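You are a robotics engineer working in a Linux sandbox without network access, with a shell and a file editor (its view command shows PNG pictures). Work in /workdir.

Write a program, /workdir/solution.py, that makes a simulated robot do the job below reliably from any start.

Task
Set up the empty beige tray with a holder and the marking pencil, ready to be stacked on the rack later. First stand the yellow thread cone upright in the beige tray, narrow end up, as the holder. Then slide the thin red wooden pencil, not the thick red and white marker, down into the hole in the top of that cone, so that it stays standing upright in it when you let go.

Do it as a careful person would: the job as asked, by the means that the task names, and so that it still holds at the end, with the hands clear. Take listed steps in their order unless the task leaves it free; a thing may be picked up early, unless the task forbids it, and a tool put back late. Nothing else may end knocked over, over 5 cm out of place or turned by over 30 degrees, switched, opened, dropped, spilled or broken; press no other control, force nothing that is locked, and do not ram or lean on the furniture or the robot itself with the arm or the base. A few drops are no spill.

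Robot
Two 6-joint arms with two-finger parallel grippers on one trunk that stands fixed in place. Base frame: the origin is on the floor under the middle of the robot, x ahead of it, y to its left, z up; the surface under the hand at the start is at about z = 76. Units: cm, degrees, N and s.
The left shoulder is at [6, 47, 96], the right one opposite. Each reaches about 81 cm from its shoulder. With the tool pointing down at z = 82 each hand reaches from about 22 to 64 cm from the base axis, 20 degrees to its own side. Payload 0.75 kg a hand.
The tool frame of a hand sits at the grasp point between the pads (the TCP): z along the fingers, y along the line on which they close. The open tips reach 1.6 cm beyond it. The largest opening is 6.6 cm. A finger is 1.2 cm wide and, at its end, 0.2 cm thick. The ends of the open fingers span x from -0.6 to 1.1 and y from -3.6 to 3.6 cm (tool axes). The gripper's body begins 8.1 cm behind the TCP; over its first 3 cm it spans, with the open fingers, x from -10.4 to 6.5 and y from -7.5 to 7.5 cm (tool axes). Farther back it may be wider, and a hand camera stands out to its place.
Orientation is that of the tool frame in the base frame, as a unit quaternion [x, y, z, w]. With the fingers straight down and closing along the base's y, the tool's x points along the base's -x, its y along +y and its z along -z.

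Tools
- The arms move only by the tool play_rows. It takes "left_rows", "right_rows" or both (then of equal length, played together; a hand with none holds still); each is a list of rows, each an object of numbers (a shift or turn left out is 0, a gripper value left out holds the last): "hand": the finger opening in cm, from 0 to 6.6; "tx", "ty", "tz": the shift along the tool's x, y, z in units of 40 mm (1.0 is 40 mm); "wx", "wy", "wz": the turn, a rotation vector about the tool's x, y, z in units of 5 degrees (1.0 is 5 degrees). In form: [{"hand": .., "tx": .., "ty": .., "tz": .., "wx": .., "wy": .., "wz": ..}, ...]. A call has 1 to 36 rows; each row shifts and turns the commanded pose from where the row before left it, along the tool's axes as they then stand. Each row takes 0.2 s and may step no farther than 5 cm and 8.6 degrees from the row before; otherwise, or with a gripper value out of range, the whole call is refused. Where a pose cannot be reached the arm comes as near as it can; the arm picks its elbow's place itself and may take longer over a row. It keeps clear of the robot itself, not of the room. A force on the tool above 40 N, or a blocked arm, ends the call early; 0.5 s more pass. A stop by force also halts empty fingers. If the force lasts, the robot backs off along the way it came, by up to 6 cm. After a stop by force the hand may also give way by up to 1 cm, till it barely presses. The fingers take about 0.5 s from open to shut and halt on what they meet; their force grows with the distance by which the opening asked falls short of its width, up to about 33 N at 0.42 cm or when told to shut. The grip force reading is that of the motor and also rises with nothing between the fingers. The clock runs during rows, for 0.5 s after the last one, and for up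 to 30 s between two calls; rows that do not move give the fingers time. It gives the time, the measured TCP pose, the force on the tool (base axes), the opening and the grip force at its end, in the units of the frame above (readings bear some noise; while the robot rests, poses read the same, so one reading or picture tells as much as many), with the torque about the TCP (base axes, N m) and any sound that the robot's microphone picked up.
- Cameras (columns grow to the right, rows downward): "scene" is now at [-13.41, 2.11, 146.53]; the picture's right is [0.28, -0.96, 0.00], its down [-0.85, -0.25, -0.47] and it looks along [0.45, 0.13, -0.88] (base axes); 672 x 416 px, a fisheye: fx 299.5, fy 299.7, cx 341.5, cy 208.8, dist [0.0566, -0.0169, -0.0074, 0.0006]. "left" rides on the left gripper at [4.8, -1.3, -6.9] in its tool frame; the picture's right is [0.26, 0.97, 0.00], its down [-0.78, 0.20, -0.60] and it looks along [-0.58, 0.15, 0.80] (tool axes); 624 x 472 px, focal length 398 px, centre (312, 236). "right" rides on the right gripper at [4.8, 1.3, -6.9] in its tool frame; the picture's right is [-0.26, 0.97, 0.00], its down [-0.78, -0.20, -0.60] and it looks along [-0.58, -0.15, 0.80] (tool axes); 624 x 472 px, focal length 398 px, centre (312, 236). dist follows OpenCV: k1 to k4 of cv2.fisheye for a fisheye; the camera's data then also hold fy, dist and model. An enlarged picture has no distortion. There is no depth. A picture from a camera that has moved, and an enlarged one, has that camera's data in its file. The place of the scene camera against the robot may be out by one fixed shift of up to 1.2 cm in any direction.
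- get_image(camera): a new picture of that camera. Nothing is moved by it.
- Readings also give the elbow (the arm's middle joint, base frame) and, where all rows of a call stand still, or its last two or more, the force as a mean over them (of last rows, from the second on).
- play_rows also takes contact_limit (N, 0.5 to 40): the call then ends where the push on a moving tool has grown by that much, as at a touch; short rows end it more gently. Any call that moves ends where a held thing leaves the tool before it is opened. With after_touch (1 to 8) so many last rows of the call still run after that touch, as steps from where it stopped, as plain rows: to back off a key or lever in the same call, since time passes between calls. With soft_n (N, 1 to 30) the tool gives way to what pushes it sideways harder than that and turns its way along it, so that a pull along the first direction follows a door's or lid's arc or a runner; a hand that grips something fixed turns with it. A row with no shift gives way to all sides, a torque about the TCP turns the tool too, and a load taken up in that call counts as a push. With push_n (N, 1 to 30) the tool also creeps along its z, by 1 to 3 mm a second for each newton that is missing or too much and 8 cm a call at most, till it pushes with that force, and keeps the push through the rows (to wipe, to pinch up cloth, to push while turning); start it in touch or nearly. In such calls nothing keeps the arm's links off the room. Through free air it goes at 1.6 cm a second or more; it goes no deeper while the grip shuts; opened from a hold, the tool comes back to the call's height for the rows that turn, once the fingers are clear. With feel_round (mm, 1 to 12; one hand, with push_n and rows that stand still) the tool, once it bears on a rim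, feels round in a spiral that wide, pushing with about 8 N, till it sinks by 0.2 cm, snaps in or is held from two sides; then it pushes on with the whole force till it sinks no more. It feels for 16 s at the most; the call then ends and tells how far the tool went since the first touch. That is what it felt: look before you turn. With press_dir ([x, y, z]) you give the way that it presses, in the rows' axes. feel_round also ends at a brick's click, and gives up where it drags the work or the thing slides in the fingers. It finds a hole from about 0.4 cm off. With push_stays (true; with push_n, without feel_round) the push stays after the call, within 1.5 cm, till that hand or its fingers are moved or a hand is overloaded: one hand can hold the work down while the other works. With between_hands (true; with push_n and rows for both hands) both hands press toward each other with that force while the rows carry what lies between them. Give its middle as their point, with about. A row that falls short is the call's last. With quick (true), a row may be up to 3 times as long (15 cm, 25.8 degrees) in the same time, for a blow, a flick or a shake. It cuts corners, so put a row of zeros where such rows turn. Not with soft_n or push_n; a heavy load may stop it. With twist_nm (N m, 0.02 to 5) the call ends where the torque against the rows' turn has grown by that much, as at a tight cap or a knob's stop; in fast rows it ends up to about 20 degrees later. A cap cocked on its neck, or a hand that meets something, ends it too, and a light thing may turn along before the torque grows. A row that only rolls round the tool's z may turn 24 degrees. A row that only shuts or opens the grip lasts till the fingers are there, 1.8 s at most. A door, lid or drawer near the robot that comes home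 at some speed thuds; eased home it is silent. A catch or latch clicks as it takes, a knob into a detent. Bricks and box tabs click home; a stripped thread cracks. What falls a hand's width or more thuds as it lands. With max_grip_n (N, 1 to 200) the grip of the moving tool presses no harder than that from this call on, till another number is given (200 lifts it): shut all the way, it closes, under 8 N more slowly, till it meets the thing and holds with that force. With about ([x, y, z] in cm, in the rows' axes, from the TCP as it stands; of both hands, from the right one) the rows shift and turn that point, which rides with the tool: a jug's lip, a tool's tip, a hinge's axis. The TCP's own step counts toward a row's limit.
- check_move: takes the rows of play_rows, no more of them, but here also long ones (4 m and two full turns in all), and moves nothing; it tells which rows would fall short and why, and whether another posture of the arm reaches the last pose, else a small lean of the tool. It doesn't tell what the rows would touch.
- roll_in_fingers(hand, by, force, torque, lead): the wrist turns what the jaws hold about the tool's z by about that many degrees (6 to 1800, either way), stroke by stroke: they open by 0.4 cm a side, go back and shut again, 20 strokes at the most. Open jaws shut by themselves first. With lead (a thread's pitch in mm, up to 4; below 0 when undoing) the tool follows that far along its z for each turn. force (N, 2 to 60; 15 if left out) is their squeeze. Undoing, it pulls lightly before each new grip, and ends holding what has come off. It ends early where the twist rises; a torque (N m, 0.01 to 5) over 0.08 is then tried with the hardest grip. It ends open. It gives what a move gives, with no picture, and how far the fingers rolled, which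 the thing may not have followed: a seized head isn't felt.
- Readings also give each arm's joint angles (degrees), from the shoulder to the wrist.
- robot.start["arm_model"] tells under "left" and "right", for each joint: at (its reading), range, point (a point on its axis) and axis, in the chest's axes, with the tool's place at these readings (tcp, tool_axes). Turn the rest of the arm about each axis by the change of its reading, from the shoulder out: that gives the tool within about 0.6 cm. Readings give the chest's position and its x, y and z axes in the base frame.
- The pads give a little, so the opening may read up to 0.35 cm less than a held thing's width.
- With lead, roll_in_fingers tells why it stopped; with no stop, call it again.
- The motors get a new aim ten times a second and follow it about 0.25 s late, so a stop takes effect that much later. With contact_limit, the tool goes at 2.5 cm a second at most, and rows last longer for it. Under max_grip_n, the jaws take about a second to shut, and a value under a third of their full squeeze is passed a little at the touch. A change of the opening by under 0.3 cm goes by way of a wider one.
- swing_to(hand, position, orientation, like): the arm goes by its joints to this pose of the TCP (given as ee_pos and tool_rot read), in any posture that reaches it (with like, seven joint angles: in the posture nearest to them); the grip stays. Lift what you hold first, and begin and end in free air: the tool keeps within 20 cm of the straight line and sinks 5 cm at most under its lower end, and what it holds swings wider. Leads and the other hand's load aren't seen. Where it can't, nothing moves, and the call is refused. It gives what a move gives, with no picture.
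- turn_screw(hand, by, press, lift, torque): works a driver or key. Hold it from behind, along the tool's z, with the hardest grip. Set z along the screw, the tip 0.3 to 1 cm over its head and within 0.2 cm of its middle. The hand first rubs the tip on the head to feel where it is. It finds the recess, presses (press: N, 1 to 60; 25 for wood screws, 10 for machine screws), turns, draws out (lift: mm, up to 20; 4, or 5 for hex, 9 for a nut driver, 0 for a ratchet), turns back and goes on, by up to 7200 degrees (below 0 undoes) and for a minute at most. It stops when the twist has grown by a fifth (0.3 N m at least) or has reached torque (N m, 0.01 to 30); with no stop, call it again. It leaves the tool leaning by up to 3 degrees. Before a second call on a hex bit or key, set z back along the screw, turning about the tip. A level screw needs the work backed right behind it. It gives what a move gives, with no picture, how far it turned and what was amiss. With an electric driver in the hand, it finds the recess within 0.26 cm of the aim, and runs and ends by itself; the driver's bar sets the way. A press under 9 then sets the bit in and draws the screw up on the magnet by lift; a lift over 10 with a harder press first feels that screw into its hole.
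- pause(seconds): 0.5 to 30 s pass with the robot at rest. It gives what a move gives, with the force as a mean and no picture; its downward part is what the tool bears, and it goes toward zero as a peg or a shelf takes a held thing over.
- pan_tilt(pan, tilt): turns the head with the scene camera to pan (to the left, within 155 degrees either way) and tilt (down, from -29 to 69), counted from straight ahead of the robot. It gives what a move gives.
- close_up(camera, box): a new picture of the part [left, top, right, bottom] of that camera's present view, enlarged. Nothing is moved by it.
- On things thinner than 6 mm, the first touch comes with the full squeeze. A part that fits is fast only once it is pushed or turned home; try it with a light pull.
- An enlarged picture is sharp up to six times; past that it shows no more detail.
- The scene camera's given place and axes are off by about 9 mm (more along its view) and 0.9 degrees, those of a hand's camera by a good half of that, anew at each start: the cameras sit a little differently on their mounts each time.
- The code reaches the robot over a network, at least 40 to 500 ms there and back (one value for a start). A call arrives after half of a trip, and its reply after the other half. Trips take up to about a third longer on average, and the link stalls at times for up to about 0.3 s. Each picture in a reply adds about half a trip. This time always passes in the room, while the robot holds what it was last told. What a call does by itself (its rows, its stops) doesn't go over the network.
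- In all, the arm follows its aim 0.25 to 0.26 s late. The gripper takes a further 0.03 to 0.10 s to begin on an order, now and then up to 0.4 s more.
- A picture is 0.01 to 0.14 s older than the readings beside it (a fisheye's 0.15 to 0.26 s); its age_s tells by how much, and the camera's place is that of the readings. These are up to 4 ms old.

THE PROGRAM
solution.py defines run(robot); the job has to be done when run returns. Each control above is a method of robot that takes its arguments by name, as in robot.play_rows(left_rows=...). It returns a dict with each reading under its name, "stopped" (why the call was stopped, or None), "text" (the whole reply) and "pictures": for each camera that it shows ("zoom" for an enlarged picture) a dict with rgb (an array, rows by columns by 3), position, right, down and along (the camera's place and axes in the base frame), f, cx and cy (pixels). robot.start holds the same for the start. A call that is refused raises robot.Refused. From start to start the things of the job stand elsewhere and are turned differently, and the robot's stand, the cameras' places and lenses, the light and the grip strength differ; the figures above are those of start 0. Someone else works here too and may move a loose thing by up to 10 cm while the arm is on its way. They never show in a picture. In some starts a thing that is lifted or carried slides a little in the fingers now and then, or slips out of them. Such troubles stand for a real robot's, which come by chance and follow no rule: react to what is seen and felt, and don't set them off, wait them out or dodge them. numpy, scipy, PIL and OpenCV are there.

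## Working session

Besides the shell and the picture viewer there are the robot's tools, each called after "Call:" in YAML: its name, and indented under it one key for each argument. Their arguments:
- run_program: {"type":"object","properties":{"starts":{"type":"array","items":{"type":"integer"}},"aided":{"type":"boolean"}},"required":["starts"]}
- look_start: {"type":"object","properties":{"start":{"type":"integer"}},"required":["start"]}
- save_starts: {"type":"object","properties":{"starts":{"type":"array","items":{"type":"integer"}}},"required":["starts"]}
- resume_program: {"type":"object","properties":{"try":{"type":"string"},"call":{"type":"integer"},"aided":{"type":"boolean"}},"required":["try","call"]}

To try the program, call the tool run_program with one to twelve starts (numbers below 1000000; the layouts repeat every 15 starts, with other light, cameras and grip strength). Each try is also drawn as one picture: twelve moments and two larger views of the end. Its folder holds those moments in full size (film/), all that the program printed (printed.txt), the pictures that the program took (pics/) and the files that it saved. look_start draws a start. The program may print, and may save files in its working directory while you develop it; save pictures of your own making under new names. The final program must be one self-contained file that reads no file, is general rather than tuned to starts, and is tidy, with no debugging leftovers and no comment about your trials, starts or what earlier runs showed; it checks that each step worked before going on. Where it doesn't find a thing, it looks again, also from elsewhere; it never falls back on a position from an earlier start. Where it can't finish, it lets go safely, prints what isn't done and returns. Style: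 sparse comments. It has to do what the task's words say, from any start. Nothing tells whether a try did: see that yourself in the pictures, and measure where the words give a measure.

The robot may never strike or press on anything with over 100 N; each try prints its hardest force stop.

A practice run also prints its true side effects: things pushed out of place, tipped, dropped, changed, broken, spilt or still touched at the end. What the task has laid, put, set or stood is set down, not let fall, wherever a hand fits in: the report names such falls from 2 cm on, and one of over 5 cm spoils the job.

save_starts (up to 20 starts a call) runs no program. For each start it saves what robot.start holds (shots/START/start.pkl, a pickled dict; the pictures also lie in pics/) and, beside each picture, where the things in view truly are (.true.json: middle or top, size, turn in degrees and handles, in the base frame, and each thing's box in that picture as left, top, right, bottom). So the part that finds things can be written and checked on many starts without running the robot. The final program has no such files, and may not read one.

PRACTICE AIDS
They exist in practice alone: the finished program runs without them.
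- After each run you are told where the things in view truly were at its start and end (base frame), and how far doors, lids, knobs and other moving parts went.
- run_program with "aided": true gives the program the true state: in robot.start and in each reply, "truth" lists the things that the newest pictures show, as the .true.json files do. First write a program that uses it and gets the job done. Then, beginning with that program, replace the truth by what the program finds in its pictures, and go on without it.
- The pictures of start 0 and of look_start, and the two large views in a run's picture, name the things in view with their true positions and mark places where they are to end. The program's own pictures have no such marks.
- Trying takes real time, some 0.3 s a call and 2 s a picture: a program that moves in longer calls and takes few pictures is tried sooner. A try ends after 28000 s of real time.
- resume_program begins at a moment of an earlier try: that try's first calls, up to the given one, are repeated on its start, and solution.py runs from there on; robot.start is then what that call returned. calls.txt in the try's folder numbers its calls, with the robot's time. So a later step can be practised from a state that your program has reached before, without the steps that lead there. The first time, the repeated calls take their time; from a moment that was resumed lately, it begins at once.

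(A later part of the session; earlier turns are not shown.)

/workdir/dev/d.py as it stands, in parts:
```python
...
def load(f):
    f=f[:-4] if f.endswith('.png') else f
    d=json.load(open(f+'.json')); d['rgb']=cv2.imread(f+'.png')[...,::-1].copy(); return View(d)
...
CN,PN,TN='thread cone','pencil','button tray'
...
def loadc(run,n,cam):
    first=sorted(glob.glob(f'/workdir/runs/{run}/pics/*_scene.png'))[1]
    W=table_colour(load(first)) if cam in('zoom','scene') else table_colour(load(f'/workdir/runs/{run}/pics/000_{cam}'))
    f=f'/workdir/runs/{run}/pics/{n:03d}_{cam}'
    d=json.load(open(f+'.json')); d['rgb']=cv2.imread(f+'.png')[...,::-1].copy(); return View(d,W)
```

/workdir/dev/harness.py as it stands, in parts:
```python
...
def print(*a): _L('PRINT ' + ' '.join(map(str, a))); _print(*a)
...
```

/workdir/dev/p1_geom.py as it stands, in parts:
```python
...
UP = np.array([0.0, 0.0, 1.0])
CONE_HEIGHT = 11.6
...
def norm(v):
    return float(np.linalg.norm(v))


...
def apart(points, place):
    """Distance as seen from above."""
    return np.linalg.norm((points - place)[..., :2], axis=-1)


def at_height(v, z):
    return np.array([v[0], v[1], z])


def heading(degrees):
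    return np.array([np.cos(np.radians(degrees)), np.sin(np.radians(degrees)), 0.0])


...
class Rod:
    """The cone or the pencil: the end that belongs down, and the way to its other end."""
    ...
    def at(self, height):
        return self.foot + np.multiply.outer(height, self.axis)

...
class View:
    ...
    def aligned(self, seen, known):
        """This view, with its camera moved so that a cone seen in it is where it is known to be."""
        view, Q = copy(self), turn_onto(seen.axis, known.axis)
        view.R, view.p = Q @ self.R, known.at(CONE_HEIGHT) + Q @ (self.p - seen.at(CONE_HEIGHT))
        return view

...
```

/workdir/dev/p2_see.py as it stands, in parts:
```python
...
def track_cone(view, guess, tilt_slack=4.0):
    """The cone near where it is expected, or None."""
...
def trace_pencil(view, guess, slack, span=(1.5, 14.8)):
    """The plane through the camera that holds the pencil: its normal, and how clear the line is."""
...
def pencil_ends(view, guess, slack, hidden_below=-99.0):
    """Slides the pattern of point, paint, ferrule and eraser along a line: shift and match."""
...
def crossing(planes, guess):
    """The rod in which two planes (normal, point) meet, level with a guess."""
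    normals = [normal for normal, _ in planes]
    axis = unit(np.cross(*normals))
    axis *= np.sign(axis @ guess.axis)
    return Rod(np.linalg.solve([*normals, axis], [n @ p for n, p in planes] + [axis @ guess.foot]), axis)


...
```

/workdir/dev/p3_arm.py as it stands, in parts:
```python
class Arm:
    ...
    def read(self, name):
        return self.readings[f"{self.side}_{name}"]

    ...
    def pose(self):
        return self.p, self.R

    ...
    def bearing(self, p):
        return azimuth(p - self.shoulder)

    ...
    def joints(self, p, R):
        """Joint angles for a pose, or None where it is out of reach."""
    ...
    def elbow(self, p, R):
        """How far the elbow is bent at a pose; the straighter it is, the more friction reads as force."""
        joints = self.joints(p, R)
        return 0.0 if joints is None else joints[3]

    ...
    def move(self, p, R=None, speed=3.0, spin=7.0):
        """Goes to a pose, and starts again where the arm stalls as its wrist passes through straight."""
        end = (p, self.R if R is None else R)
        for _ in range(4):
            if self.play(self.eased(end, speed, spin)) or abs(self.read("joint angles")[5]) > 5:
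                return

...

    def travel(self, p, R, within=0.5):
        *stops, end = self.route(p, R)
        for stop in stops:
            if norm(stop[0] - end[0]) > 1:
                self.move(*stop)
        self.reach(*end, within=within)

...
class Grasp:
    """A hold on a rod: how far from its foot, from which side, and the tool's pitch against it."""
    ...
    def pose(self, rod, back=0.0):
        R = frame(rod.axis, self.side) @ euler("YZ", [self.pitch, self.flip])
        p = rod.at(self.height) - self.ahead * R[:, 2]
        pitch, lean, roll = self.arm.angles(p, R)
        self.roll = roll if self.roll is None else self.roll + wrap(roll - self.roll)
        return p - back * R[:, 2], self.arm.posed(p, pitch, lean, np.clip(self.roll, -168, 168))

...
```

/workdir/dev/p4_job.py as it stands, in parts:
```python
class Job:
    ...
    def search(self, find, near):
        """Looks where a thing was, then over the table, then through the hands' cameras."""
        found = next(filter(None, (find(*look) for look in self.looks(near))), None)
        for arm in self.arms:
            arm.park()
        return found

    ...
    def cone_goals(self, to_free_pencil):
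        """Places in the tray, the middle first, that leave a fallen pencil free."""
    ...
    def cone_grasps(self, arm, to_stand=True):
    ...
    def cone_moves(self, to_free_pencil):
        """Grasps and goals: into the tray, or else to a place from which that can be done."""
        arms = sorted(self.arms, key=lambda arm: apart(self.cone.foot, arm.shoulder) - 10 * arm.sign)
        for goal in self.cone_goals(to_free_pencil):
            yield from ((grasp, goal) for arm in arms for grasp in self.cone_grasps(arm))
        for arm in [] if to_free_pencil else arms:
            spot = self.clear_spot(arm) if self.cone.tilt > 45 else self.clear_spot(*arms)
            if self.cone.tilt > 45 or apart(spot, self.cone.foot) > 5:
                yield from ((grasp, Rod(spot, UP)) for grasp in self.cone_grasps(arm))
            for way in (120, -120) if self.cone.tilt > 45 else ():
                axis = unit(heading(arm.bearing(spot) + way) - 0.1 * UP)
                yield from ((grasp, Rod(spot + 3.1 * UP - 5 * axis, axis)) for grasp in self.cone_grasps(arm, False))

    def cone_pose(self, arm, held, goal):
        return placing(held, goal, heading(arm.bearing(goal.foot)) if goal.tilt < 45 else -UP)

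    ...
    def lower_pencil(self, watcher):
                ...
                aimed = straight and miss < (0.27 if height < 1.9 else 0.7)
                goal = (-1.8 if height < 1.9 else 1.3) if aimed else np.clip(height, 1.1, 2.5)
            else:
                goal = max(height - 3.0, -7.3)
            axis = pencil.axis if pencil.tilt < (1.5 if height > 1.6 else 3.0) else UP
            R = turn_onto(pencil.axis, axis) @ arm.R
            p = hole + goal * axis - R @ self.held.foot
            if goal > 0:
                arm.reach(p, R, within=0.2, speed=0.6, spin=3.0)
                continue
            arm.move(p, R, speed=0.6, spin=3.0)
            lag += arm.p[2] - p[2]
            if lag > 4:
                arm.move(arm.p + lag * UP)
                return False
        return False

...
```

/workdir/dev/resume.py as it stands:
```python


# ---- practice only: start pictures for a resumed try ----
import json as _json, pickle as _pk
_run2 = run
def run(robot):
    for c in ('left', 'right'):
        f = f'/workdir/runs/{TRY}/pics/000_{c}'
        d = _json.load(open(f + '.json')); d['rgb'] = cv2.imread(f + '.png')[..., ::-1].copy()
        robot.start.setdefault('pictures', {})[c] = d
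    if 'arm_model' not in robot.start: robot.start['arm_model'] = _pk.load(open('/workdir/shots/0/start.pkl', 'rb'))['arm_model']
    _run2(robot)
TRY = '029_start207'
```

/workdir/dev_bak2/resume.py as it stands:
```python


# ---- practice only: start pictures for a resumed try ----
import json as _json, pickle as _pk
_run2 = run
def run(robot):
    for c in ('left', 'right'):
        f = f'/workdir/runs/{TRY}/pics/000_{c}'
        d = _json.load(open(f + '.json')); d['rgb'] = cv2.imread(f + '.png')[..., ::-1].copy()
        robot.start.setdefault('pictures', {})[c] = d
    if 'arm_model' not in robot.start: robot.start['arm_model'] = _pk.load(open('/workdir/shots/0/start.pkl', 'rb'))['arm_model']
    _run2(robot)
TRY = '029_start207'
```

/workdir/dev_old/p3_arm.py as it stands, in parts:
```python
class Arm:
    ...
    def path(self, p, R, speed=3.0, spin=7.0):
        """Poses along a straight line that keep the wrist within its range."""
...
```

View /tmp/a.png

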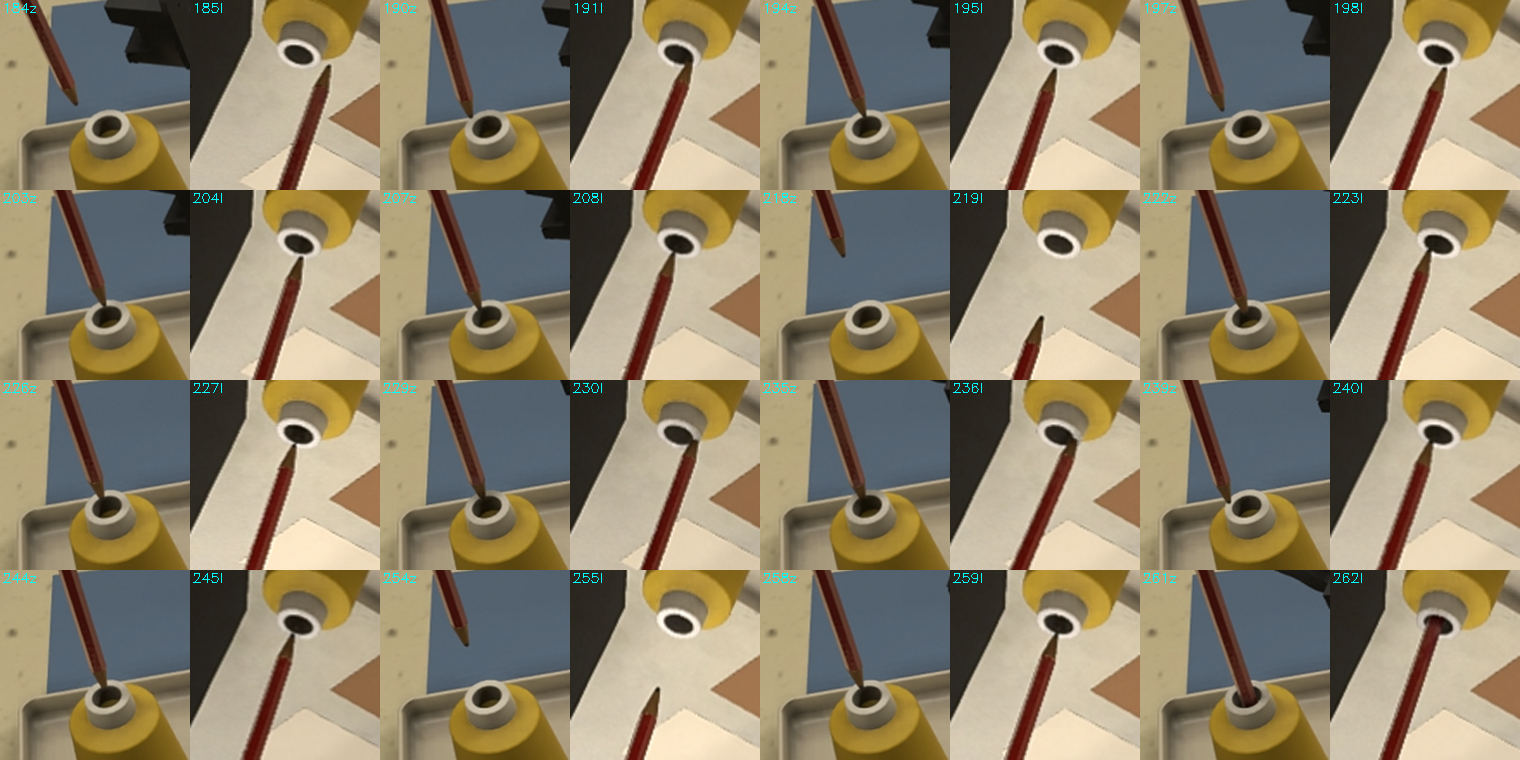

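```bash
cd /workdir && cat > /tmp/c.py <<'E'
exec(open('/workdir/dev/ds.py').read())
run='034_start212'
cone=Rod(np.array([40.4,11.2,76.4]),UP)
for n in (184,190,194,197,203,207,218,222,226,229,235,239,244,254,258,261):
    views=[loadc(run,n,'zoom'),loadc(run,n+1,'left')]
    cones=[track_cone(v,cone) for v in views]
    views=[v.aligned(s,cone) for v,s in zip(views,cones)]
    g=Rod(cone.at(CONE_HEIGHT+(4 if n in(184,218,254) else -1.8 if n==261 else 1.5)),UP)
    hidden=(cone.at(CONE_HEIGHT)-g.foot)@g.axis
    out=[]
    for reach in (2.5,0.5):
        tr=[trace_pencil(v,g,reach,(max(hidden+0.8,1.5),13.0)) for v in views]
        out.append([round(t[1],2) for t in tr])
        if any(t[0] is None for t in tr): break
        g=crossing([(t[0],v.p) for t,v in zip(tr,views)],g)
    ends=[np.round(pencil_ends(v,g,3.5,hidden),2) for v in views]
    print(n,out,g.foot-cone.at(CONE_HEIGHT),round(g.tilt,1),ends)
E
./py /tmp/c.py
cat > /tmp/f.py <<'E'
import glob,re,os,numpy as np
rows=[]
for r in sorted(glob.glob('/workdir/runs/02[3-8]*')+glob.glob('/workdir/runs/03*')):
    f=r+'/log.txt'
    if not os.path.exists(f): continue
    stage=''
    for l in open(f):
        m=re.match(r'\s*\d+\s+[\d.]+ (\w+)\(',l)
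        if m: stage=m.group(1)
        m=re.search(r'> (.) n\d+ .* F\[(.*?)\].* q\[(.*?)\]',l)
        if m:
            F=np.linalg.norm(eval(m.group(2))); q=eval(m.group(3))
            rows.append((F,q[3],stage,os.path.basename(r),l.split()[0],'STOP' if 'force on' in l else ''))
rows.sort(reverse=True)
for x in rows[:14]: print(x)
a=np.array([(x[0],x[1]) for x in rows])
for lo in range(20,90,10):
    s=a[(a[:,1]>=lo)&(a[:,1]<lo+10),0]
    if len(s): print(lo,len(s),s.mean().round(1),s.max().round(1))
print([x for x in rows if x[5]])
E
python3 /tmp/f.py
```

```text
184 [[0.84, 0.91], [0.78, 0.91]] [0.99 1.36 3.99] 3.5 [array([-3.08, 14.26]), array([-2.7 , 14.81])]
190 [[0.97, 1.0], [0.97, 1.0]] [0.42 0.56 1.54] 3.6 [array([-0.93, 14.62]), array([-0.48, 14.9 ])]
194 [[1.0, 1.0], [1.0, 1.0]] [ 0.12 -0.09  1.5 ] 0.3 [array([-0.48, 14.61]), array([-0.  , 14.93])]
197 [[1.0, 1.0], [1.0, 1.0]] [0.22 0.81 1.54] 2.9 [array([-0.03, 14.54]), array([ 0.32, 14.83])]
203 [[1.0, 1.0], [0.99, 0.99]] [ 0.4  -0.02  1.5 ] 0.3 [array([-0.63, 14.47]), array([-0.25, 15.01])]
207 [[1.0, 1.0], [1.0, 1.0]] [-0.11  0.1   1.5 ] 0.4 [array([-0.43, 14.48]), array([-0.1 , 14.81])]
218 [[1.0, 1.0], [1.0, 1.0]] [0.32 0.08 4.  ] 0.9 [array([ 0.45, 14.56]), array([ 0.75, 13.29])]
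222 [[0.97, 1.0], [0.99, 1.0]] [-0.27 -0.14  1.5 ] 0.7 [array([-0.7 , 14.57]), array([-0.35, 14.77])]
226 [[1.0, 1.0], [1.0, 1.0]] [-0.01  0.02  1.5 ] 0.7 [array([-0.58, 14.52]), array([-0.13, 15.01])]
229 [[0.94, 1.0], [0.91, 1.0]] [0.79 0.18 1.52] 1.8 [array([-1.68, 14.51]), array([-1.28, 14.87])]
235 [[0.9, 1.0], [0.89, 1.0]] [0.66 0.15 1.54] 3.7 [array([-1.8 , 14.61]), array([-1.3 , 14.67])]
239 [[1.0, 1.0], [1.0, 1.0]] [-0.4   0.54  1.52] 1.6 [array([-0.25, 14.49]), array([ 0.22, 14.69])]
244 [[1.0, 1.0], [1.0, 1.0]] [-0.03 -0.13  1.5 ] 1.5 [array([-0.58, 14.53]), array([-0.15, 14.75])]
254 [[1.0, 1.0], [1.0, 1.0]] [0.08 0.01 4.  ] 0.8 [array([ 0.07, 14.48]), array([ 0.57, 13.58])]
258 [[1.0, 1.0], [1.0, 1.0]] [0.06 0.04 1.5 ] 0.8 [array([-0.53, 14.51]), array([-0.15, 14.96])]
261 [[1.0, 1.0], [1.0, 1.0]] [-0.14 -0.09 -1.8 ] 0.7 [array([-0.25, 13.4 ]), array([ 0.05, 14.3 ])]
(np.float64(39.36152944182936), 124, 'lower_cone', '027_start5', '33', '')
(np.float64(34.96126427919906), 48, 'cone_slid', '024_start2', '35', '')
(np.float64(33.51969570267607), 38, 'take_pencil', '025_start3', '89', '')
(np.float64(33.12702823979235), 53, 'cone_slid', '028_start17', '49', '')
(np.float64(30.035978425881186), 44, 'take_pencil', '027_start3', '70', '')
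(np.float64(29.978325503603433), 47, 'cone_slid', '023_start108', '59', '')
(np.float64(29.95880504960103), 47, 'cone_slid', '024_start9', '40', '')
(np.float64(29.076107029655812), 50, 'cone_slid', '028_start24', '47', '')
(np.float64(28.405105174950506), 63, 'release', '024_start2', '43', '')
(np.float64(28.389610775775), 47, 'cone_slid', '028_start15', '37', '')
(np.float64(28.328607449008146), 55, 'cone_slid', '023_start127', '34', '')
(np.float64(27.98249452782936), 49, 'cone_slid', '027_start0', '48', '')
(np.float64(27.80395655298001), 35, 'cone_slid', '028_start29', '38', '')
(np.float64(27.386127875258307), 66, 'release', '028_start17', '57', '')
20 3 23.4 26.1
30 16 14.0 33.5
40 54 15.6 35.0
50 165 14.6 33.1
60 267 12.9 28.4
70 391 12.5 25.7
80 415 11.3 23.1
[]
```

```bash
cd /workdir && sed -i "s/^TRY = .*/TRY = '034_start212'/" dev/resume.py && cat >> dev/resume.py <<'E'
_ji0 = Job.__init__
def _ji1(self, robot):
    _ji0(self, robot); self.cone_set_down = SET_DOWN
Job.__init__ = _ji1
SET_DOWN = True
E
./build resume.py
```

```text
1427 solution.py
```

Call:
resume_program:
  try: "runs/034_start212"
  call: 113
  aided: true

```text
start 212: the program ran to its end; ended at 342 s after 97 calls; force stops 0; side effects: none; picture: runs/035_start212/film.png
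truly, at the start (base frame, cm): thread cone middle [34.8, -1.6, 81.8], turned 99.0 degrees; button tray middle [40.2, 10.8, 77.0], turned -177.0 degrees; pencil middle [33.2, -23.3, 76.4], turned -121.0 degrees; marker pen middle [37.5, -45.7, 76.9], turned 90.0 degrees; pocket piece middle [56.5, -18.0, 76.0]; lamp gooseneck middle [67.8, -40.7, 92.3], turned to 0.2 degrees (shut 0.0, open -30.0); lamp button middle [61.1, -39.5, 79.7], slid to -0.0 (shut 0.0, open 0.2); gooseneck lamp middle [59.5, -39.5, 77.7], turned 90.0 degrees; test swatch middle [56.0, 13.0, 76.0]; pocket facing middle [56.5, -2.0, 76.0]; thread cone middle [58.0, 29.0, 88.2], turned 90.0 degrees; table drawer middle [42.7, -4.0, 66.2], slid to 0.0 (shut 0.0, open 22.0)
truly, at the end (base frame, cm): thread cone middle [40.6, 11.3, 82.2], turned 107.0 degrees; button tray middle [40.2, 10.9, 77.0], turned -177.0 degrees; pencil middle [40.7, 11.4, 85.0], turned -153.0 degrees; marker pen middle [37.5, -45.7, 76.9], turned 90.0 degrees; thread cone middle [58.0, 29.0, 88.2], turned 90.0 degrees
truly, parts that move: lamp gooseneck turns from 0 (shut) to -30 (open) degrees: 0.2 at the start, 0.2 to 0.2 on the way, 0.2 at the end; lamp button slides from 0 (shut) to 2 (open) mm: -0 at the start, -0 to -0 on the way, -0 at the end; table drawer slides from 0 (shut) to 220 (open) mm: 0 at the start, 0 to 0 on the way, 0 at the end
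Done: the cone stands in the tray and the pencil stands in the cone.
```

```bash
cd /workdir && ./lg 035_start212 0 6 all;  ./lg 035_start212 38 92 all | grep -v track_cone
```

```text
 0 0.0 survey()
 1 185.6 T thread cone ([40.6, 11.3, 82.2], 107.0, 0)
 1 185.6 T button tray ([40.2, 10.9, 77.0], -177.0, 0)
 1 185.6 T pencil ([33.2, -23.3, 76.4], -121.0, 0)
 1 185.6 > r n8 p[37.69, 7.55, 96.75] F[4.0, 3.7, -7.8] w6.57 g0.0 q[60, 40, 0, 52, 0, 60, 0] 
 2 188.2 > r n8 p[31.63, 3.39, 112.15] F[0.0, -1.5, -9.3] w6.57 g0.1 q[63, 23, 0, 52, 0, 74, 0] 
 3 194.1 > r n25 p[27.67, -50.43, 112.14] F[-7.7, 3.2, -10.1] w6.57 g0.1 q[-12, -26, 0, 103, 3, 102, -4] 
 4 195.2 > r n1 p[27.97, -50.21, 112.03] F[-9.5, 0.3, -11.0] w6.57 g0.0 q[-8, -25, 0, 103, 0, 102, 0] 
 38 244.3 > r n1 p[36.31, -17.76, 93.35] F[10.6, 9.5, -3.2] w0.66 g33.0 q[44, 16, 0, 94, 0, 71, -12] 
 39 245.9 T pencil ([32.2, -22.6, 91.8], -134.0, 4)
 39 245.9 > r n3 p[36.23, -17.68, 93.38] F[13.1, 11.5, -0.9] w0.66 g32.2 q[44, 16, 0, 94, 0, 71, 0] 
 40 251.2 T pencil ([35.8, -17.5, 100.1], 2.0, 93)
 40 251.2 > r n21 p[34.79, -19.12, 106.86] F[2.4, -0.1, 9.4] w0.66 g33.0 q[45, -15, 0, 148, 1, -45, -1] 
 40 251.2 check_swivel()
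 41 251.2 insert_pencil()
 43 256.3 > l n14 p[33.66, 32.54, 105.1] F[0.2, 1.2, 5.3] w6.59 g0.1 q[17, -17, 0, 112, 18, 74, -46] 
 44 261.7 T pencil ([38.4, 14.2, 97.7], -32.0, 89)
 44 261.7 > r n22 p[38.22, 12.66, 104.92] F[-11.0, -19.0, 0.6] w0.66 g33.6 q[57, 33, 0, 82, -37, -30, 34] 
 44 261.7 lower_pencil(left)
 46 261.7 standing_pencil -> Rod([36.64 16.67 89.11],[-0.05 0.03 1.],tilt 3.0)
 47 266.6 T pencil ([40.6, 11.8, 96.5], -147.0, 89)
 47 266.6 > r n10 p[40.88, 10.1, 103.73] F[4.3, 9.7, 0.1] w0.66 g33.3 q[52, 33, 0, 84, -42, -34, 40] 
 48 268.2 T pencil ([40.6, 11.4, 96.5], -139.0, 89)
 48 268.2 > r n3 p[40.88, 9.79, 103.7] F[14.2, 18.7, -4.3] w0.66 g32.9 q[52, 33, 0, 85, -42, -34, 40] 
 49 269.7 T pencil ([40.6, 11.2, 97.7], -165.0, 90)
 49 269.7 > r n3 p[40.83, 9.5, 104.87] F[13.2, 19.2, -5.4] w0.66 g32.8 q[52, 31, 0, 86, -42, -34, 40] 
 51 269.7 standing_pencil -> Rod([38.51 13.82 89.14],[0.01 0.01 1.],tilt 0.5)
 52 274.1 > r n7 p[40.75, 9.32, 104.71] F[1.1, 3.8, 6.2] w0.66 g33.0 q[52, 32, 0, 87, -38, -37, 35] 
 54 274.1 standing_pencil -> Rod([38.72 14.2 89.02],[-0.02 -0.03 1.],tilt 2.0)
 55 277.1 T pencil ([40.4, 11.0, 96.8], 69.0, 91)
 55 277.1 > r n1 p[40.55, 9.13, 103.97] F[5.2, 7.8, 3.0] w0.66 g32.6 q[52, 32, 0, 88, -38, -38, 34] 
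 56 278.4 > r n2 p[40.5, 9.09, 103.88] F[4.8, 8.6, -2.2] w0.66 g32.6 q[52, 32, 0, 88, -38, -38, 35] 
 57 279.7 > r n2 p[40.64, 9.04, 103.96] F[5.3, 5.9, -4.3] w0.66 g32.7 q[52, 32, 0, 88, -37, -38, 34] 
 59 279.7 standing_pencil -> Rod([38.53 13.8 88.25],[-0.01 -0.02 1.],tilt 1.4)
 60 283.6 T pencil ([40.8, 11.2, 96.9], 62.0, 93)
 60 283.6 > r n5 p[40.77, 9.03, 104.01] F[0.1, -0.7, 5.1] w0.66 g32.8 q[52, 32, 0, 88, -34, -40, 31] 
 61 285.3 T pencil ([40.5, 11.3, 98.4], 100.0, 91)
 61 285.3 > r n3 p[40.67, 9.44, 105.63] F[-1.9, -0.8, -9.6] w0.66 g33.0 q[52, 31, 0, 86, -41, -34, 39] 
 61 285.3 lower_pencil -> False
 61 285.3 draw_pencil_out()
 62 286.6 T pencil ([40.7, 11.2, 99.8], 98.0, 91)
 62 286.6 > r n2 p[40.78, 9.32, 107.01] F[-0.5, -1.2, -10.1] w0.66 g33.0 q[52, 29, 0, 85, -42, -32, 41] 
 63 286.6 find_cone -> Rod([38.52 13.96 76.28],[0. 0. 1.],tilt 0.0)
 65 289.2 T pencil ([40.7, 11.3, 100.1], 86.0, 91)
 65 289.2 > l n1 p[33.7, 32.37, 104.82] F[-1.8, 2.1, 1.7] w6.59 g0.1 q[17, -17, 0, 112, 18, 74, -46] 
 66 290.5 T pencil ([40.7, 11.4, 101.6], 61.0, 91)
 66 290.5 > r n1 p[40.74, 9.49, 108.79] F[-9.0, -8.9, -2.8] w0.66 g32.8 q[51, 29, 0, 82, -52, -34, 50] 
 67 291.8 T pencil ([40.9, 11.5, 101.1], 51.0, 91)
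 67 291.8 > r n2 p[40.94, 9.6, 108.34] F[-12.0, -12.2, 1.2] w0.66 g33.0 q[51, 30, 0, 82, -52, -34, 50] 
 68 292.9 T pencil ([41.0, 11.6, 100.0], 53.0, 90)
 68 292.9 > r n1 p[41.1, 9.77, 107.23] F[-11.6, -13.7, 2.0] w0.66 g32.8 q[51, 31, 0, 82, -52, -34, 49] 
 68 292.9 lower_pencil(left)
 70 292.9 standing_pencil -> Rod([38.94 14.2 91.54],[-0. 0.01 1.],tilt 0.3)
 71 296.8 T pencil ([40.7, 11.5, 98.3], 64.0, 91)
 71 296.8 > r n6 p[40.83, 9.64, 105.47] F[0.1, 2.7, 6.2] w0.66 g33.1 q[51, 32, 0, 84, -47, -37, 44] 
 72 298.1 T pencil ([40.5, 11.4, 97.7], 73.0, 90)
 72 298.1 > r n2 p[40.7, 9.56, 104.97] F[1.3, 3.1, 5.7] w0.66 g32.6 q[51, 32, 0, 84, -47, -37, 44] 
 74 298.1 standing_pencil -> Rod([38.45 14. 89.22],[-0. -0. 1.],tilt 0.1)
 75 302.6 T pencil ([40.5, 11.2, 94.3], -111.0, 90)
 75 302.6 > r n8 p[40.77, 9.47, 101.53] F[-3.3, -2.2, 4.7] w0.66 g33.0 q[51, 35, 0, 86, -44, -40, 39] 
 77 302.6 standing_pencil -> Rod([38.42 13.7 85.74],[0. 0.01 1.],tilt 0.6)
 78 306.4 T pencil ([40.6, 11.4, 91.4], 179.0, 90)
 78 306.4 > r n7 p[40.94, 9.69, 98.57] F[-0.1, 0.6, 6.3] w0.66 g33.1 q[51, 39, 0, 86, -40, -42, 35] 
 80 306.4 standing_pencil -> Rod([38.54 13.96 82.81],[-0. 0.01 1.],tilt 0.3)
 81 310.3 T pencil ([40.5, 11.3, 89.3], -102.0, 90)
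 81 310.3 > r n6 p[40.83, 9.65, 96.46] F[2.6, 4.8, 6.0] w0.66 g32.5 q[51, 41, 0, 87, -39, -44, 32] 
 83 310.3 standing_pencil -> Rod([38.49 13.8 80.68],[-0.01 0.01 1.],tilt 0.8)
 84 314.2 T pencil ([40.4, 11.3, 87.1], 176.0, 90)
 84 314.2 > r n7 {'push_n': 2.5} p[40.76, 9.57, 94.24] F[-0.7, 0.0, 5.8] w0.66 g33.3 q[51, 44, 0, 87, -37, -47, 30] 
 85 316.6 T pencil ([40.3, 11.1, 85.0], -176.0, 90)
 85 316.6 > r n7 {'push_n': 2.5} p[40.69, 9.5, 92.16] F[-6.0, -7.5, 8.4] w0.66 g33.2 q[51, 46, 0, 87, -36, -49, 28] 
 86 318.9 > r n7 {'push_n': 2.5} p[40.75, 9.57, 92.11] F[-8.5, -11.0, 10.8] w0.66 g33.1 q[51, 46, 0, 86, -36, -49, 28] 
 87 320.0 > r n1 p[40.76, 9.58, 92.11] F[-5.9, -6.3, 4.5] w0.66 g33.3 q[51, 46, 0, 86, -36, -49, 28] 
 87 320.0 lower_pencil -> True
 87 320.0 release(3.50)
 88 321.7 T pencil ([40.7, 11.4, 85.0], -153.0, 88)
 88 321.7 > r n3 3.5 p[40.74, 9.58, 92.04] F[-5.7, -6.4, 3.4] w3.47 g0.0 q[51, 46, 0, 86, -36, -49, 28] 
 89 324.9 > r n11 p[38.93, 1.03, 97.28] F[10.7, 12.9, -9.4] w3.47 g0.2 q[46, 28, 0, 109, -37, -51, 28] 
 89 324.9 survey()
 90 327.3 > r n7 p[35.77, 0.67, 111.5] F[-1.8, -0.3, -8.3] w3.47 g0.0 q[48, 9, 0, 106, -55, -35, 53] 
 91 334.3 > r n30 p[27.88, -50.31, 111.96] F[-9.2, 3.9, -11.8] w3.47 g0.0 q[-11, -26, 0, 104, 3, 101, -3] 
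 92 335.4 > r n1 p[27.97, -50.14, 112.16] F[-10.3, 0.6, -12.2] w3.47 g0.0 q[-8, -25, 0, 103, 0, 102, 0] 
```

```bash
cd /workdir && cat > /tmp/c.py <<'E'
exec(open('/workdir/dev/ds.py').read())
exec(open('/workdir/dev/p4_job.py').read())
class R: pass
for s in range(15):
    r=R(); r.start=pickle.load(open(f'/workdir/shots/{s}/start.pkl','rb'))
    T={}
    for f in glob.glob(f'/workdir/shots/{s}/pics/*.true.json'):
        d=json.load(open(f)); d=d if isinstance(d,list) else d.get('things',d)
        for t in d:
            c=t.get('centre') or t.get('middle')
            if t['name'] in(CN,TN) and c[2]<85: T[t['name']]=np.array(c)
    job=Job(r); arm=job.arms[0]
    cone=Rod(at_height(T[CN],76.1),UP); goal=Rod(at_height(T[TN],76.4),UP); out=[]
    for pitch in (150,135,120,110):
        g=Grasp(arm,7.4,heading(arm.bearing(cone.foot)),pitch)
        p,Rr=job.cone_pose(arm,g.held,goal)
        js=[arm.joints(*q) for q in (g.pose(cone),(p+3.8*UP,Rr),(p,Rr))]
        out.append(f"{pitch}: "+('-' if any(j is None for j in js) else f"elb {js[1][3]:.0f} wr {js[0][5]:.0f}>{js[2][5]:.0f}"))
    print(s,round(apart(cone.foot,arm.shoulder)),round(apart(goal.foot,arm.shoulder)),' | '.join(out))
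E
./py /tmp/c.py
```

```text
0 57 66 150: elb 52 wr 27>44 | 135: elb 72 wr 2>16 | 120: elb 84 wr -23>-9 | 110: elb 88 wr -39>-25
1 42 56 150: elb 89 wr 10>26 | 135: elb 102 wr -16>1 | 120: elb 111 wr -43>-24 | 110: elb 114 wr -62>-40
2 54 67 150: elb 46 wr 22>46 | 135: elb 68 wr -2>18 | 120: elb 80 wr -28>-7 | 110: elb 85 wr -44>-23
3 56 74 150: - | 135: - | 120: elb 50 wr -24>8 | 110: elb 58 wr -40>-8
4 42 52 150: elb 100 wr 10>21 | 135: elb 112 wr -15>-3 | 120: elb 120 wr -42>-29 | 110: elb 124 wr -61>-46
5 37 57 150: elb 87 wr 6>27 | 135: elb 101 wr -20>2 | 120: elb 110 wr -49>-23 | 110: elb 113 wr -70>-39
6 43 63 150: elb 66 wr 11>37 | 135: elb 83 wr -14>11 | 120: elb 93 wr -41>-14 | 110: elb 98 wr -60>-30
7 54 71 150: - | 135: elb 50 wr -2>27 | 120: elb 66 wr -27>-0 | 110: elb 72 wr -44>-16
8 40 61 150: elb 74 wr 9>33 | 135: elb 89 wr -17>7 | 120: elb 99 wr -45>-17 | 110: elb 103 wr -64>-33
9 53 66 150: elb 52 wr 22>43 | 135: elb 72 wr -3>16 | 120: elb 84 wr -28>-9 | 110: elb 88 wr -45>-25
10 46 54 150: elb 96 wr 14>23 | 135: elb 109 wr -11>-2 | 120: elb 117 wr -38>-27 | 110: elb 121 wr -56>-44
11 53 61 150: elb 74 wr 22>33 | 135: elb 89 wr -3>7 | 120: elb 99 wr -28>-17 | 110: elb 103 wr -45>-33
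12 43 48 150: elb 110 wr 11>17 | 135: elb 121 wr -14>-8 | 120: elb 129 wr -41>-34 | 110: elb 132 wr -60>-51
13 38 57 150: elb 88 wr 7>27 | 135: elb 101 wr -19>2 | 120: elb 110 wr -48>-23 | 110: elb 114 wr -69>-40
14 53 68 150: elb 36 wr 21>50 | 135: elb 62 wr -4>21 | 120: elb 76 wr -29>-5 | 110: elb 81 wr -46>-21
```

```bash
cd /workdir && cp solution.py /tmp/dev_prev.py && ./build final && cp solution.py final_v2.py && python3 - <<'E'
def sub(f,a,b,n=1):
    s=open(f).read(); assert s.count(a)==n,(a,s.count(a)); open(f,'w').write(s.replace(a,b))
a,j='dev/p3_arm.py','dev/p4_job.py'
sub(j,'''        for goal in self.cone_goals(to_free_pencil):
            yield from ((grasp, goal) for arm in arms for grasp in self.cone_grasps(arm))
''','''        for goal, arm in product(self.cone_goals(to_free_pencil), arms):
            def stretch(grasp):
                return max(0, 62 - arm.elbow(*self.cone_pose(arm, grasp.held, goal)))
            yield from ((grasp, goal) for grasp in sorted(self.cone_grasps(arm), key=stretch))
''')
sub(j,'''                arm.reach(p, R, within=0.2, speed=0.6, spin=3.0)
                continue
            arm.move(p, R, speed=0.6, spin=3.0)
            lag += arm.p[2] - p[2]
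            if lag > 4:
''','''                arm.reach(p, R, within=0.2, speed=0.6, spin=3.0)
                lag = 0.0
                continue
            lag += arm.sink(p, R, axis, steps=3 if height > -0.2 else 1)
            if lag > 4.5:
''')
sub(a,'''    def travel(self, p, R, within=0.5):
''','''    def sink(self, p, R, axis, steps):
        """Goes down a line toward p in steps that are each aimed anew; gives how far the hand stayed behind."""
        step, lag = (self.p - p) @ axis / steps, 0.0
        for _ in range(steps):
            aim = p + ((self.p - p) @ axis - step) * axis
            self.move(aim, R, speed=0.6, spin=3.0)
            lag += self.p[2] - aim[2]
        return lag

    def travel(self, p, R, within=0.5):
''')
E
./build
```

```text
1352 solution.py
1420 solution.py
```

Call:
run_program:
  starts: [212,219,210,209,213,217]
  aided: true

```text
start 212: the program ran to its end; ended at 229 s after 141 calls; force stops 0; side effects: none; picture: runs/036_start212/film.png
truly, at the start (base frame, cm): thread cone middle [34.8, -1.6, 81.8], turned 99.0 degrees; button tray middle [40.2, 10.8, 77.0], turned -177.0 degrees; pencil middle [33.2, -23.3, 76.4], turned -121.0 degrees; marker pen middle [37.5, -45.7, 76.9], turned 90.0 degrees; pocket piece middle [56.5, -18.0, 76.0]; lamp gooseneck middle [67.8, -40.7, 92.3], turned to 0.2 degrees (shut 0.0, open -30.0); lamp button middle [61.1, -39.5, 79.7], slid to -0.0 (shut 0.0, open 0.2); gooseneck lamp middle [59.5, -39.5, 77.7], turned 90.0 degrees; test swatch middle [56.0, 13.0, 76.0]; pocket facing middle [56.5, -2.0, 76.0]; thread cone middle [58.0, 29.0, 88.2], turned 90.0 degrees; table drawer middle [42.7, -4.0, 66.2], slid to 0.0 (shut 0.0, open 22.0)
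truly, at the end (base frame, cm): thread cone middle [41.2, 11.4, 82.2], turned 66.0 degrees; button tray middle [39.9, 10.9, 77.0], turned -177.0 degrees; pencil middle [41.1, 11.2, 85.0], turned 107.0 degrees; marker pen middle [37.5, -45.7, 76.9], turned 90.0 degrees; thread cone middle [58.0, 29.0, 88.2], turned 90.0 degrees; pattern weight middle [56.0, -55.0, 78.2], turned 90.0 degrees
truly, parts that move: lamp gooseneck turns from 0 (shut) to -30 (open) degrees: 0.2 at the start, 0.2 to 0.2 on the way, 0.2 at the end; lamp button slides from 0 (shut) to 2 (open) mm: -0 at the start, -0 to -0 on the way, -0 at the end; table drawer slides from 0 (shut) to 220 (open) mm: 0 at the start, 0 to 0 on the way, 0 at the end
Done: the cone stands in the tray and the pencil stands in the cone.

start 219: the program ran to its end; ended at 188 s after 122 calls; force stops 0; side effects: none; picture: runs/036_start219/film.png
truly, at the start (base frame, cm): thread cone middle [44.3, -9.9, 81.8], turned -150.0 degrees; button tray middle [37.8, 11.0, 77.0], turned -83.0 degrees; pencil middle [46.7, -34.1, 76.4], turned 69.0 degrees; marker pen middle [37.5, -47.6, 76.9], turned 90.0 degrees; lamp gooseneck middle [67.8, -40.7, 92.3], turned to 0.2 degrees (shut 0.0, open -30.0); pocket piece middle [56.5, -18.0, 76.0]; thread cone middle [58.0, 29.0, 88.2], turned 90.0 degrees; test swatch middle [56.0, 13.0, 76.0]; lamp button middle [61.1, -39.5, 79.7], slid to -0.0 (shut 0.0, open 0.2); gooseneck lamp middle [59.5, -39.5, 77.7], turned 90.0 degrees; pocket facing middle [56.5, -2.0, 76.0]; table drawer middle [42.7, -4.0, 66.2], slid to 0.0 (shut 0.0, open 22.0)
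truly, at the end (base frame, cm): thread cone middle [37.6, 11.9, 82.2], turned -134.0 degrees; button tray middle [37.8, 11.0, 77.0], turned -83.0 degrees; pencil middle [37.5, 12.1, 85.0], turned -125.0 degrees; marker pen middle [37.5, -47.6, 76.9], turned 90.0 degrees; thread cone middle [58.0, 29.0, 88.2], turned 90.0 degrees; pattern weight middle [56.0, -55.0, 78.2], turned 90.0 degrees
truly, parts that move: lamp gooseneck turns from 0 (shut) to -30 (open) degrees: 0.2 at the start, 0.2 to 0.2 on the way, 0.2 at the end; lamp button slides from 0 (shut) to 2 (open) mm: -0 at the start, -0 to -0 on the way, -0 at the end; table drawer slides from 0 (shut) to 220 (open) mm: 0 at the start, 0 to 0 on the way, 0 at the end; presser foot lifter turns from 0 (shut) to 70 (open) degrees: -0 at the start, -0 to -0 on the way, -0 at the end; lamp head turns from 0 (shut) to 40 (open) degrees: 0 at the start, 0 to 0 on the way, 0 at the end
Done: the cone stands in the tray and the pencil stands in the cone.

start 210: the program ran to its end; ended at 170 s after 124 calls; force stops 0; side effects: none; picture: runs/036_start210/film.png
truly, at the start (base frame, cm): thread cone middle [47.5, -7.7, 81.8], turned -63.0 degrees; button tray middle [39.9, 9.8, 77.0], turned 114.0 degrees; pencil middle [51.4, -14.0, 76.4], turned -1.0 degrees; marker pen middle [42.5, -47.8, 76.9], turned 90.0 degrees; lamp button middle [66.1, -24.5, 79.7], slid to -0.0 (shut 0.0, open 0.2); gooseneck lamp middle [64.5, -24.5, 77.7], turned 90.0 degrees; lamp gooseneck middle [72.8, -25.7, 92.3], turned to 0.2 degrees (shut 0.0, open -30.0); pocket piece middle [61.5, -3.0, 76.0]
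truly, at the end (base frame, cm): thread cone middle [40.6, 10.2, 82.2], turned -68.0 degrees; button tray middle [39.9, 9.8, 77.0], turned 114.0 degrees; pencil middle [40.7, 10.3, 85.0], turned 178.0 degrees; marker pen middle [42.5, -47.8, 76.9], turned 90.0 degrees; thread cone middle [63.0, 44.0, 88.2], turned 90.0 degrees
truly, parts that move: lamp button slides from 0 (shut) to 2 (open) mm: -0 at the start, -0 to -0 on the way, -0 at the end; lamp gooseneck turns from 0 (shut) to -30 (open) degrees: 0.2 at the start, 0.2 to 0.2 on the way, 0.2 at the end; table drawer slides from 0 (shut) to 220 (open) mm: 0 at the start, 0 to 0 on the way, 0 at the end; presser foot lifter turns from 0 (shut) to 70 (open) degrees: -0 at the start, -0 to -0 on the way, -0 at the end
Done: the cone stands in the tray and the pencil stands in the cone.

start 209: the program ran to its end; ended at 215 s after 148 calls; force stops 0; side effects: none; picture: runs/036_start209/film.png
truly, at the start (base frame, cm): thread cone middle [41.7, -8.1, 81.8], turned -70.0 degrees; button tray middle [36.1, 14.5, 77.0], turned -168.0 degrees; pencil middle [45.3, -21.1, 76.4], turned -61.0 degrees; lamp gooseneck middle [67.8, -30.7, 92.3], turned to 0.2 degrees (shut 0.0, open -30.0); lamp button middle [61.1, -29.5, 79.7], slid to -0.0 (shut 0.0, open 0.2); gooseneck lamp middle [59.5, -29.5, 77.7], turned 90.0 degrees; marker pen middle [37.5, -46.8, 76.9], turned 90.0 degrees; pocket piece middle [56.5, -8.0, 76.0]; pocket facing middle [56.5, 8.0, 76.0]; pattern weight middle [56.0, -45.0, 78.2], turned 90.0 degrees; table drawer middle [42.7, 6.0, 66.2], slid to 0.0 (shut 0.0, open 22.0); test swatch middle [56.0, 23.0, 76.0]
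truly, at the end (base frame, cm): thread cone middle [36.8, 14.4, 82.2], turned -55.0 degrees; button tray middle [36.2, 14.6, 77.0], turned -168.0 degrees; pencil middle [37.0, 14.3, 85.0], turned -179.0 degrees; marker pen middle [37.5, -46.8, 76.9], turned 90.0 degrees; thread cone middle [58.0, 39.0, 88.2], turned 90.0 degrees
truly, parts that move: lamp gooseneck turns from 0 (shut) to -30 (open) degrees: 0.2 at the start, 0.2 to 0.2 on the way, 0.2 at the end; lamp button slides from 0 (shut) to 2 (open) mm: -0 at the start, -0 to -0 on the way, -0 at the end; table drawer slides from 0 (shut) to 220 (open) mm: 0 at the start, 0 to 0 on the way, 0 at the end; presser foot lifter turns from 0 (shut) to 70 (open) degrees: -0 at the start, -0 to -0 on the way, -0 at the end
Setback: the pencil is not where the hand expected it
Done: the cone stands in the tray and the pencil stands in the cone.

start 213: the program ran to its end; ended at 174 s after 129 calls; force stops 0; side effects: none; picture: runs/036_start213/film.png
truly, at the start (base frame, cm): thread cone middle [42.1, -3.7, 81.8], turned 64.0 degrees; button tray middle [46.4, 15.5, 77.0], turned -141.0 degrees; pencil middle [52.0, -20.4, 76.4], turned -155.0 degrees; marker pen middle [44.5, -42.0, 76.9], turned 90.0 degrees
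truly, at the end (base frame, cm): thread cone middle [46.0, 15.2, 82.2], turned 78.0 degrees; button tray middle [46.4, 15.5, 77.0], turned -141.0 degrees; pencil middle [45.9, 15.1, 85.0], turned -86.0 degrees; marker pen middle [44.5, -42.0, 76.9], turned 90.0 degrees
truly, parts that move: table drawer slides from 0 (shut) to 220 (open) mm: 0 at the start, 0 to 0 on the way, 0 at the end; lamp button slides from 0 (shut) to 2 (open) mm: -0 at the start, -0 to -0 on the way, -0 at the end; lamp gooseneck turns from 0 (shut) to -30 (open) degrees: 0.2 at the start, 0.2 to 0.2 on the way, 0.2 at the end; presser foot lifter turns from 0 (shut) to 70 (open) degrees: -0 at the start, -0 to -0 on the way, -0 at the end; presser foot slides from -1 (shut) to 11 (open) mm: 0.1 at the start, 0.1 to 0.1 on the way, 0.1 at the end
Done: the cone stands in the tray and the pencil stands in the cone.

start 217: the program ran to its end; ended at 193 s after 140 calls; force stops 0; side effects: none; picture: runs/036_start217/film.png
truly, at the start (base frame, cm): thread cone middle [40.5, -5.2, 81.8], turned 18.0 degrees; button tray middle [41.9, 14.3, 77.0], turned 88.0 degrees; pencil middle [50.1, -31.8, 76.4], turned 178.0 degrees; thread cone middle [63.0, 24.0, 88.2], turned 90.0 degrees
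truly, at the end (base frame, cm): thread cone middle [41.4, 14.0, 82.2], turned 26.0 degrees; button tray middle [42.0, 14.4, 77.0], turned 88.0 degrees; pencil middle [41.5, 14.0, 85.0], turned 176.0 degrees; marker pen middle [42.5, -48.3, 76.9], turned 90.0 degrees
truly, parts that move: table drawer slides from 0 (shut) to 220 (open) mm: 0 at the start, 0 to 0 on the way, 0 at the end; lamp gooseneck turns from 0 (shut) to -30 (open) degrees: 0.2 at the start, 0.2 to 0.2 on the way, 0.2 at the end; presser foot lifter turns from 0 (shut) to 70 (open) degrees: -0 at the start, -0 to -0 on the way, -0 at the end; lamp head turns from 0 (shut) to 40 (open) degrees: 0 at the start, 0 to 0 on the way, 0 at the end; lamp button slides from 0 (shut) to 2 (open) mm: -0 at the start, -0 to -0 on the way, -0 at the end; presser foot slides from -1 (shut) to 11 (open) mm: 0.1 at the start, 0.1 to 0.1 on the way, 0.1 at the end
Setback: the cone is not where the hand expected it
Done: the cone stands in the tray and the pencil stands in the cone.
```

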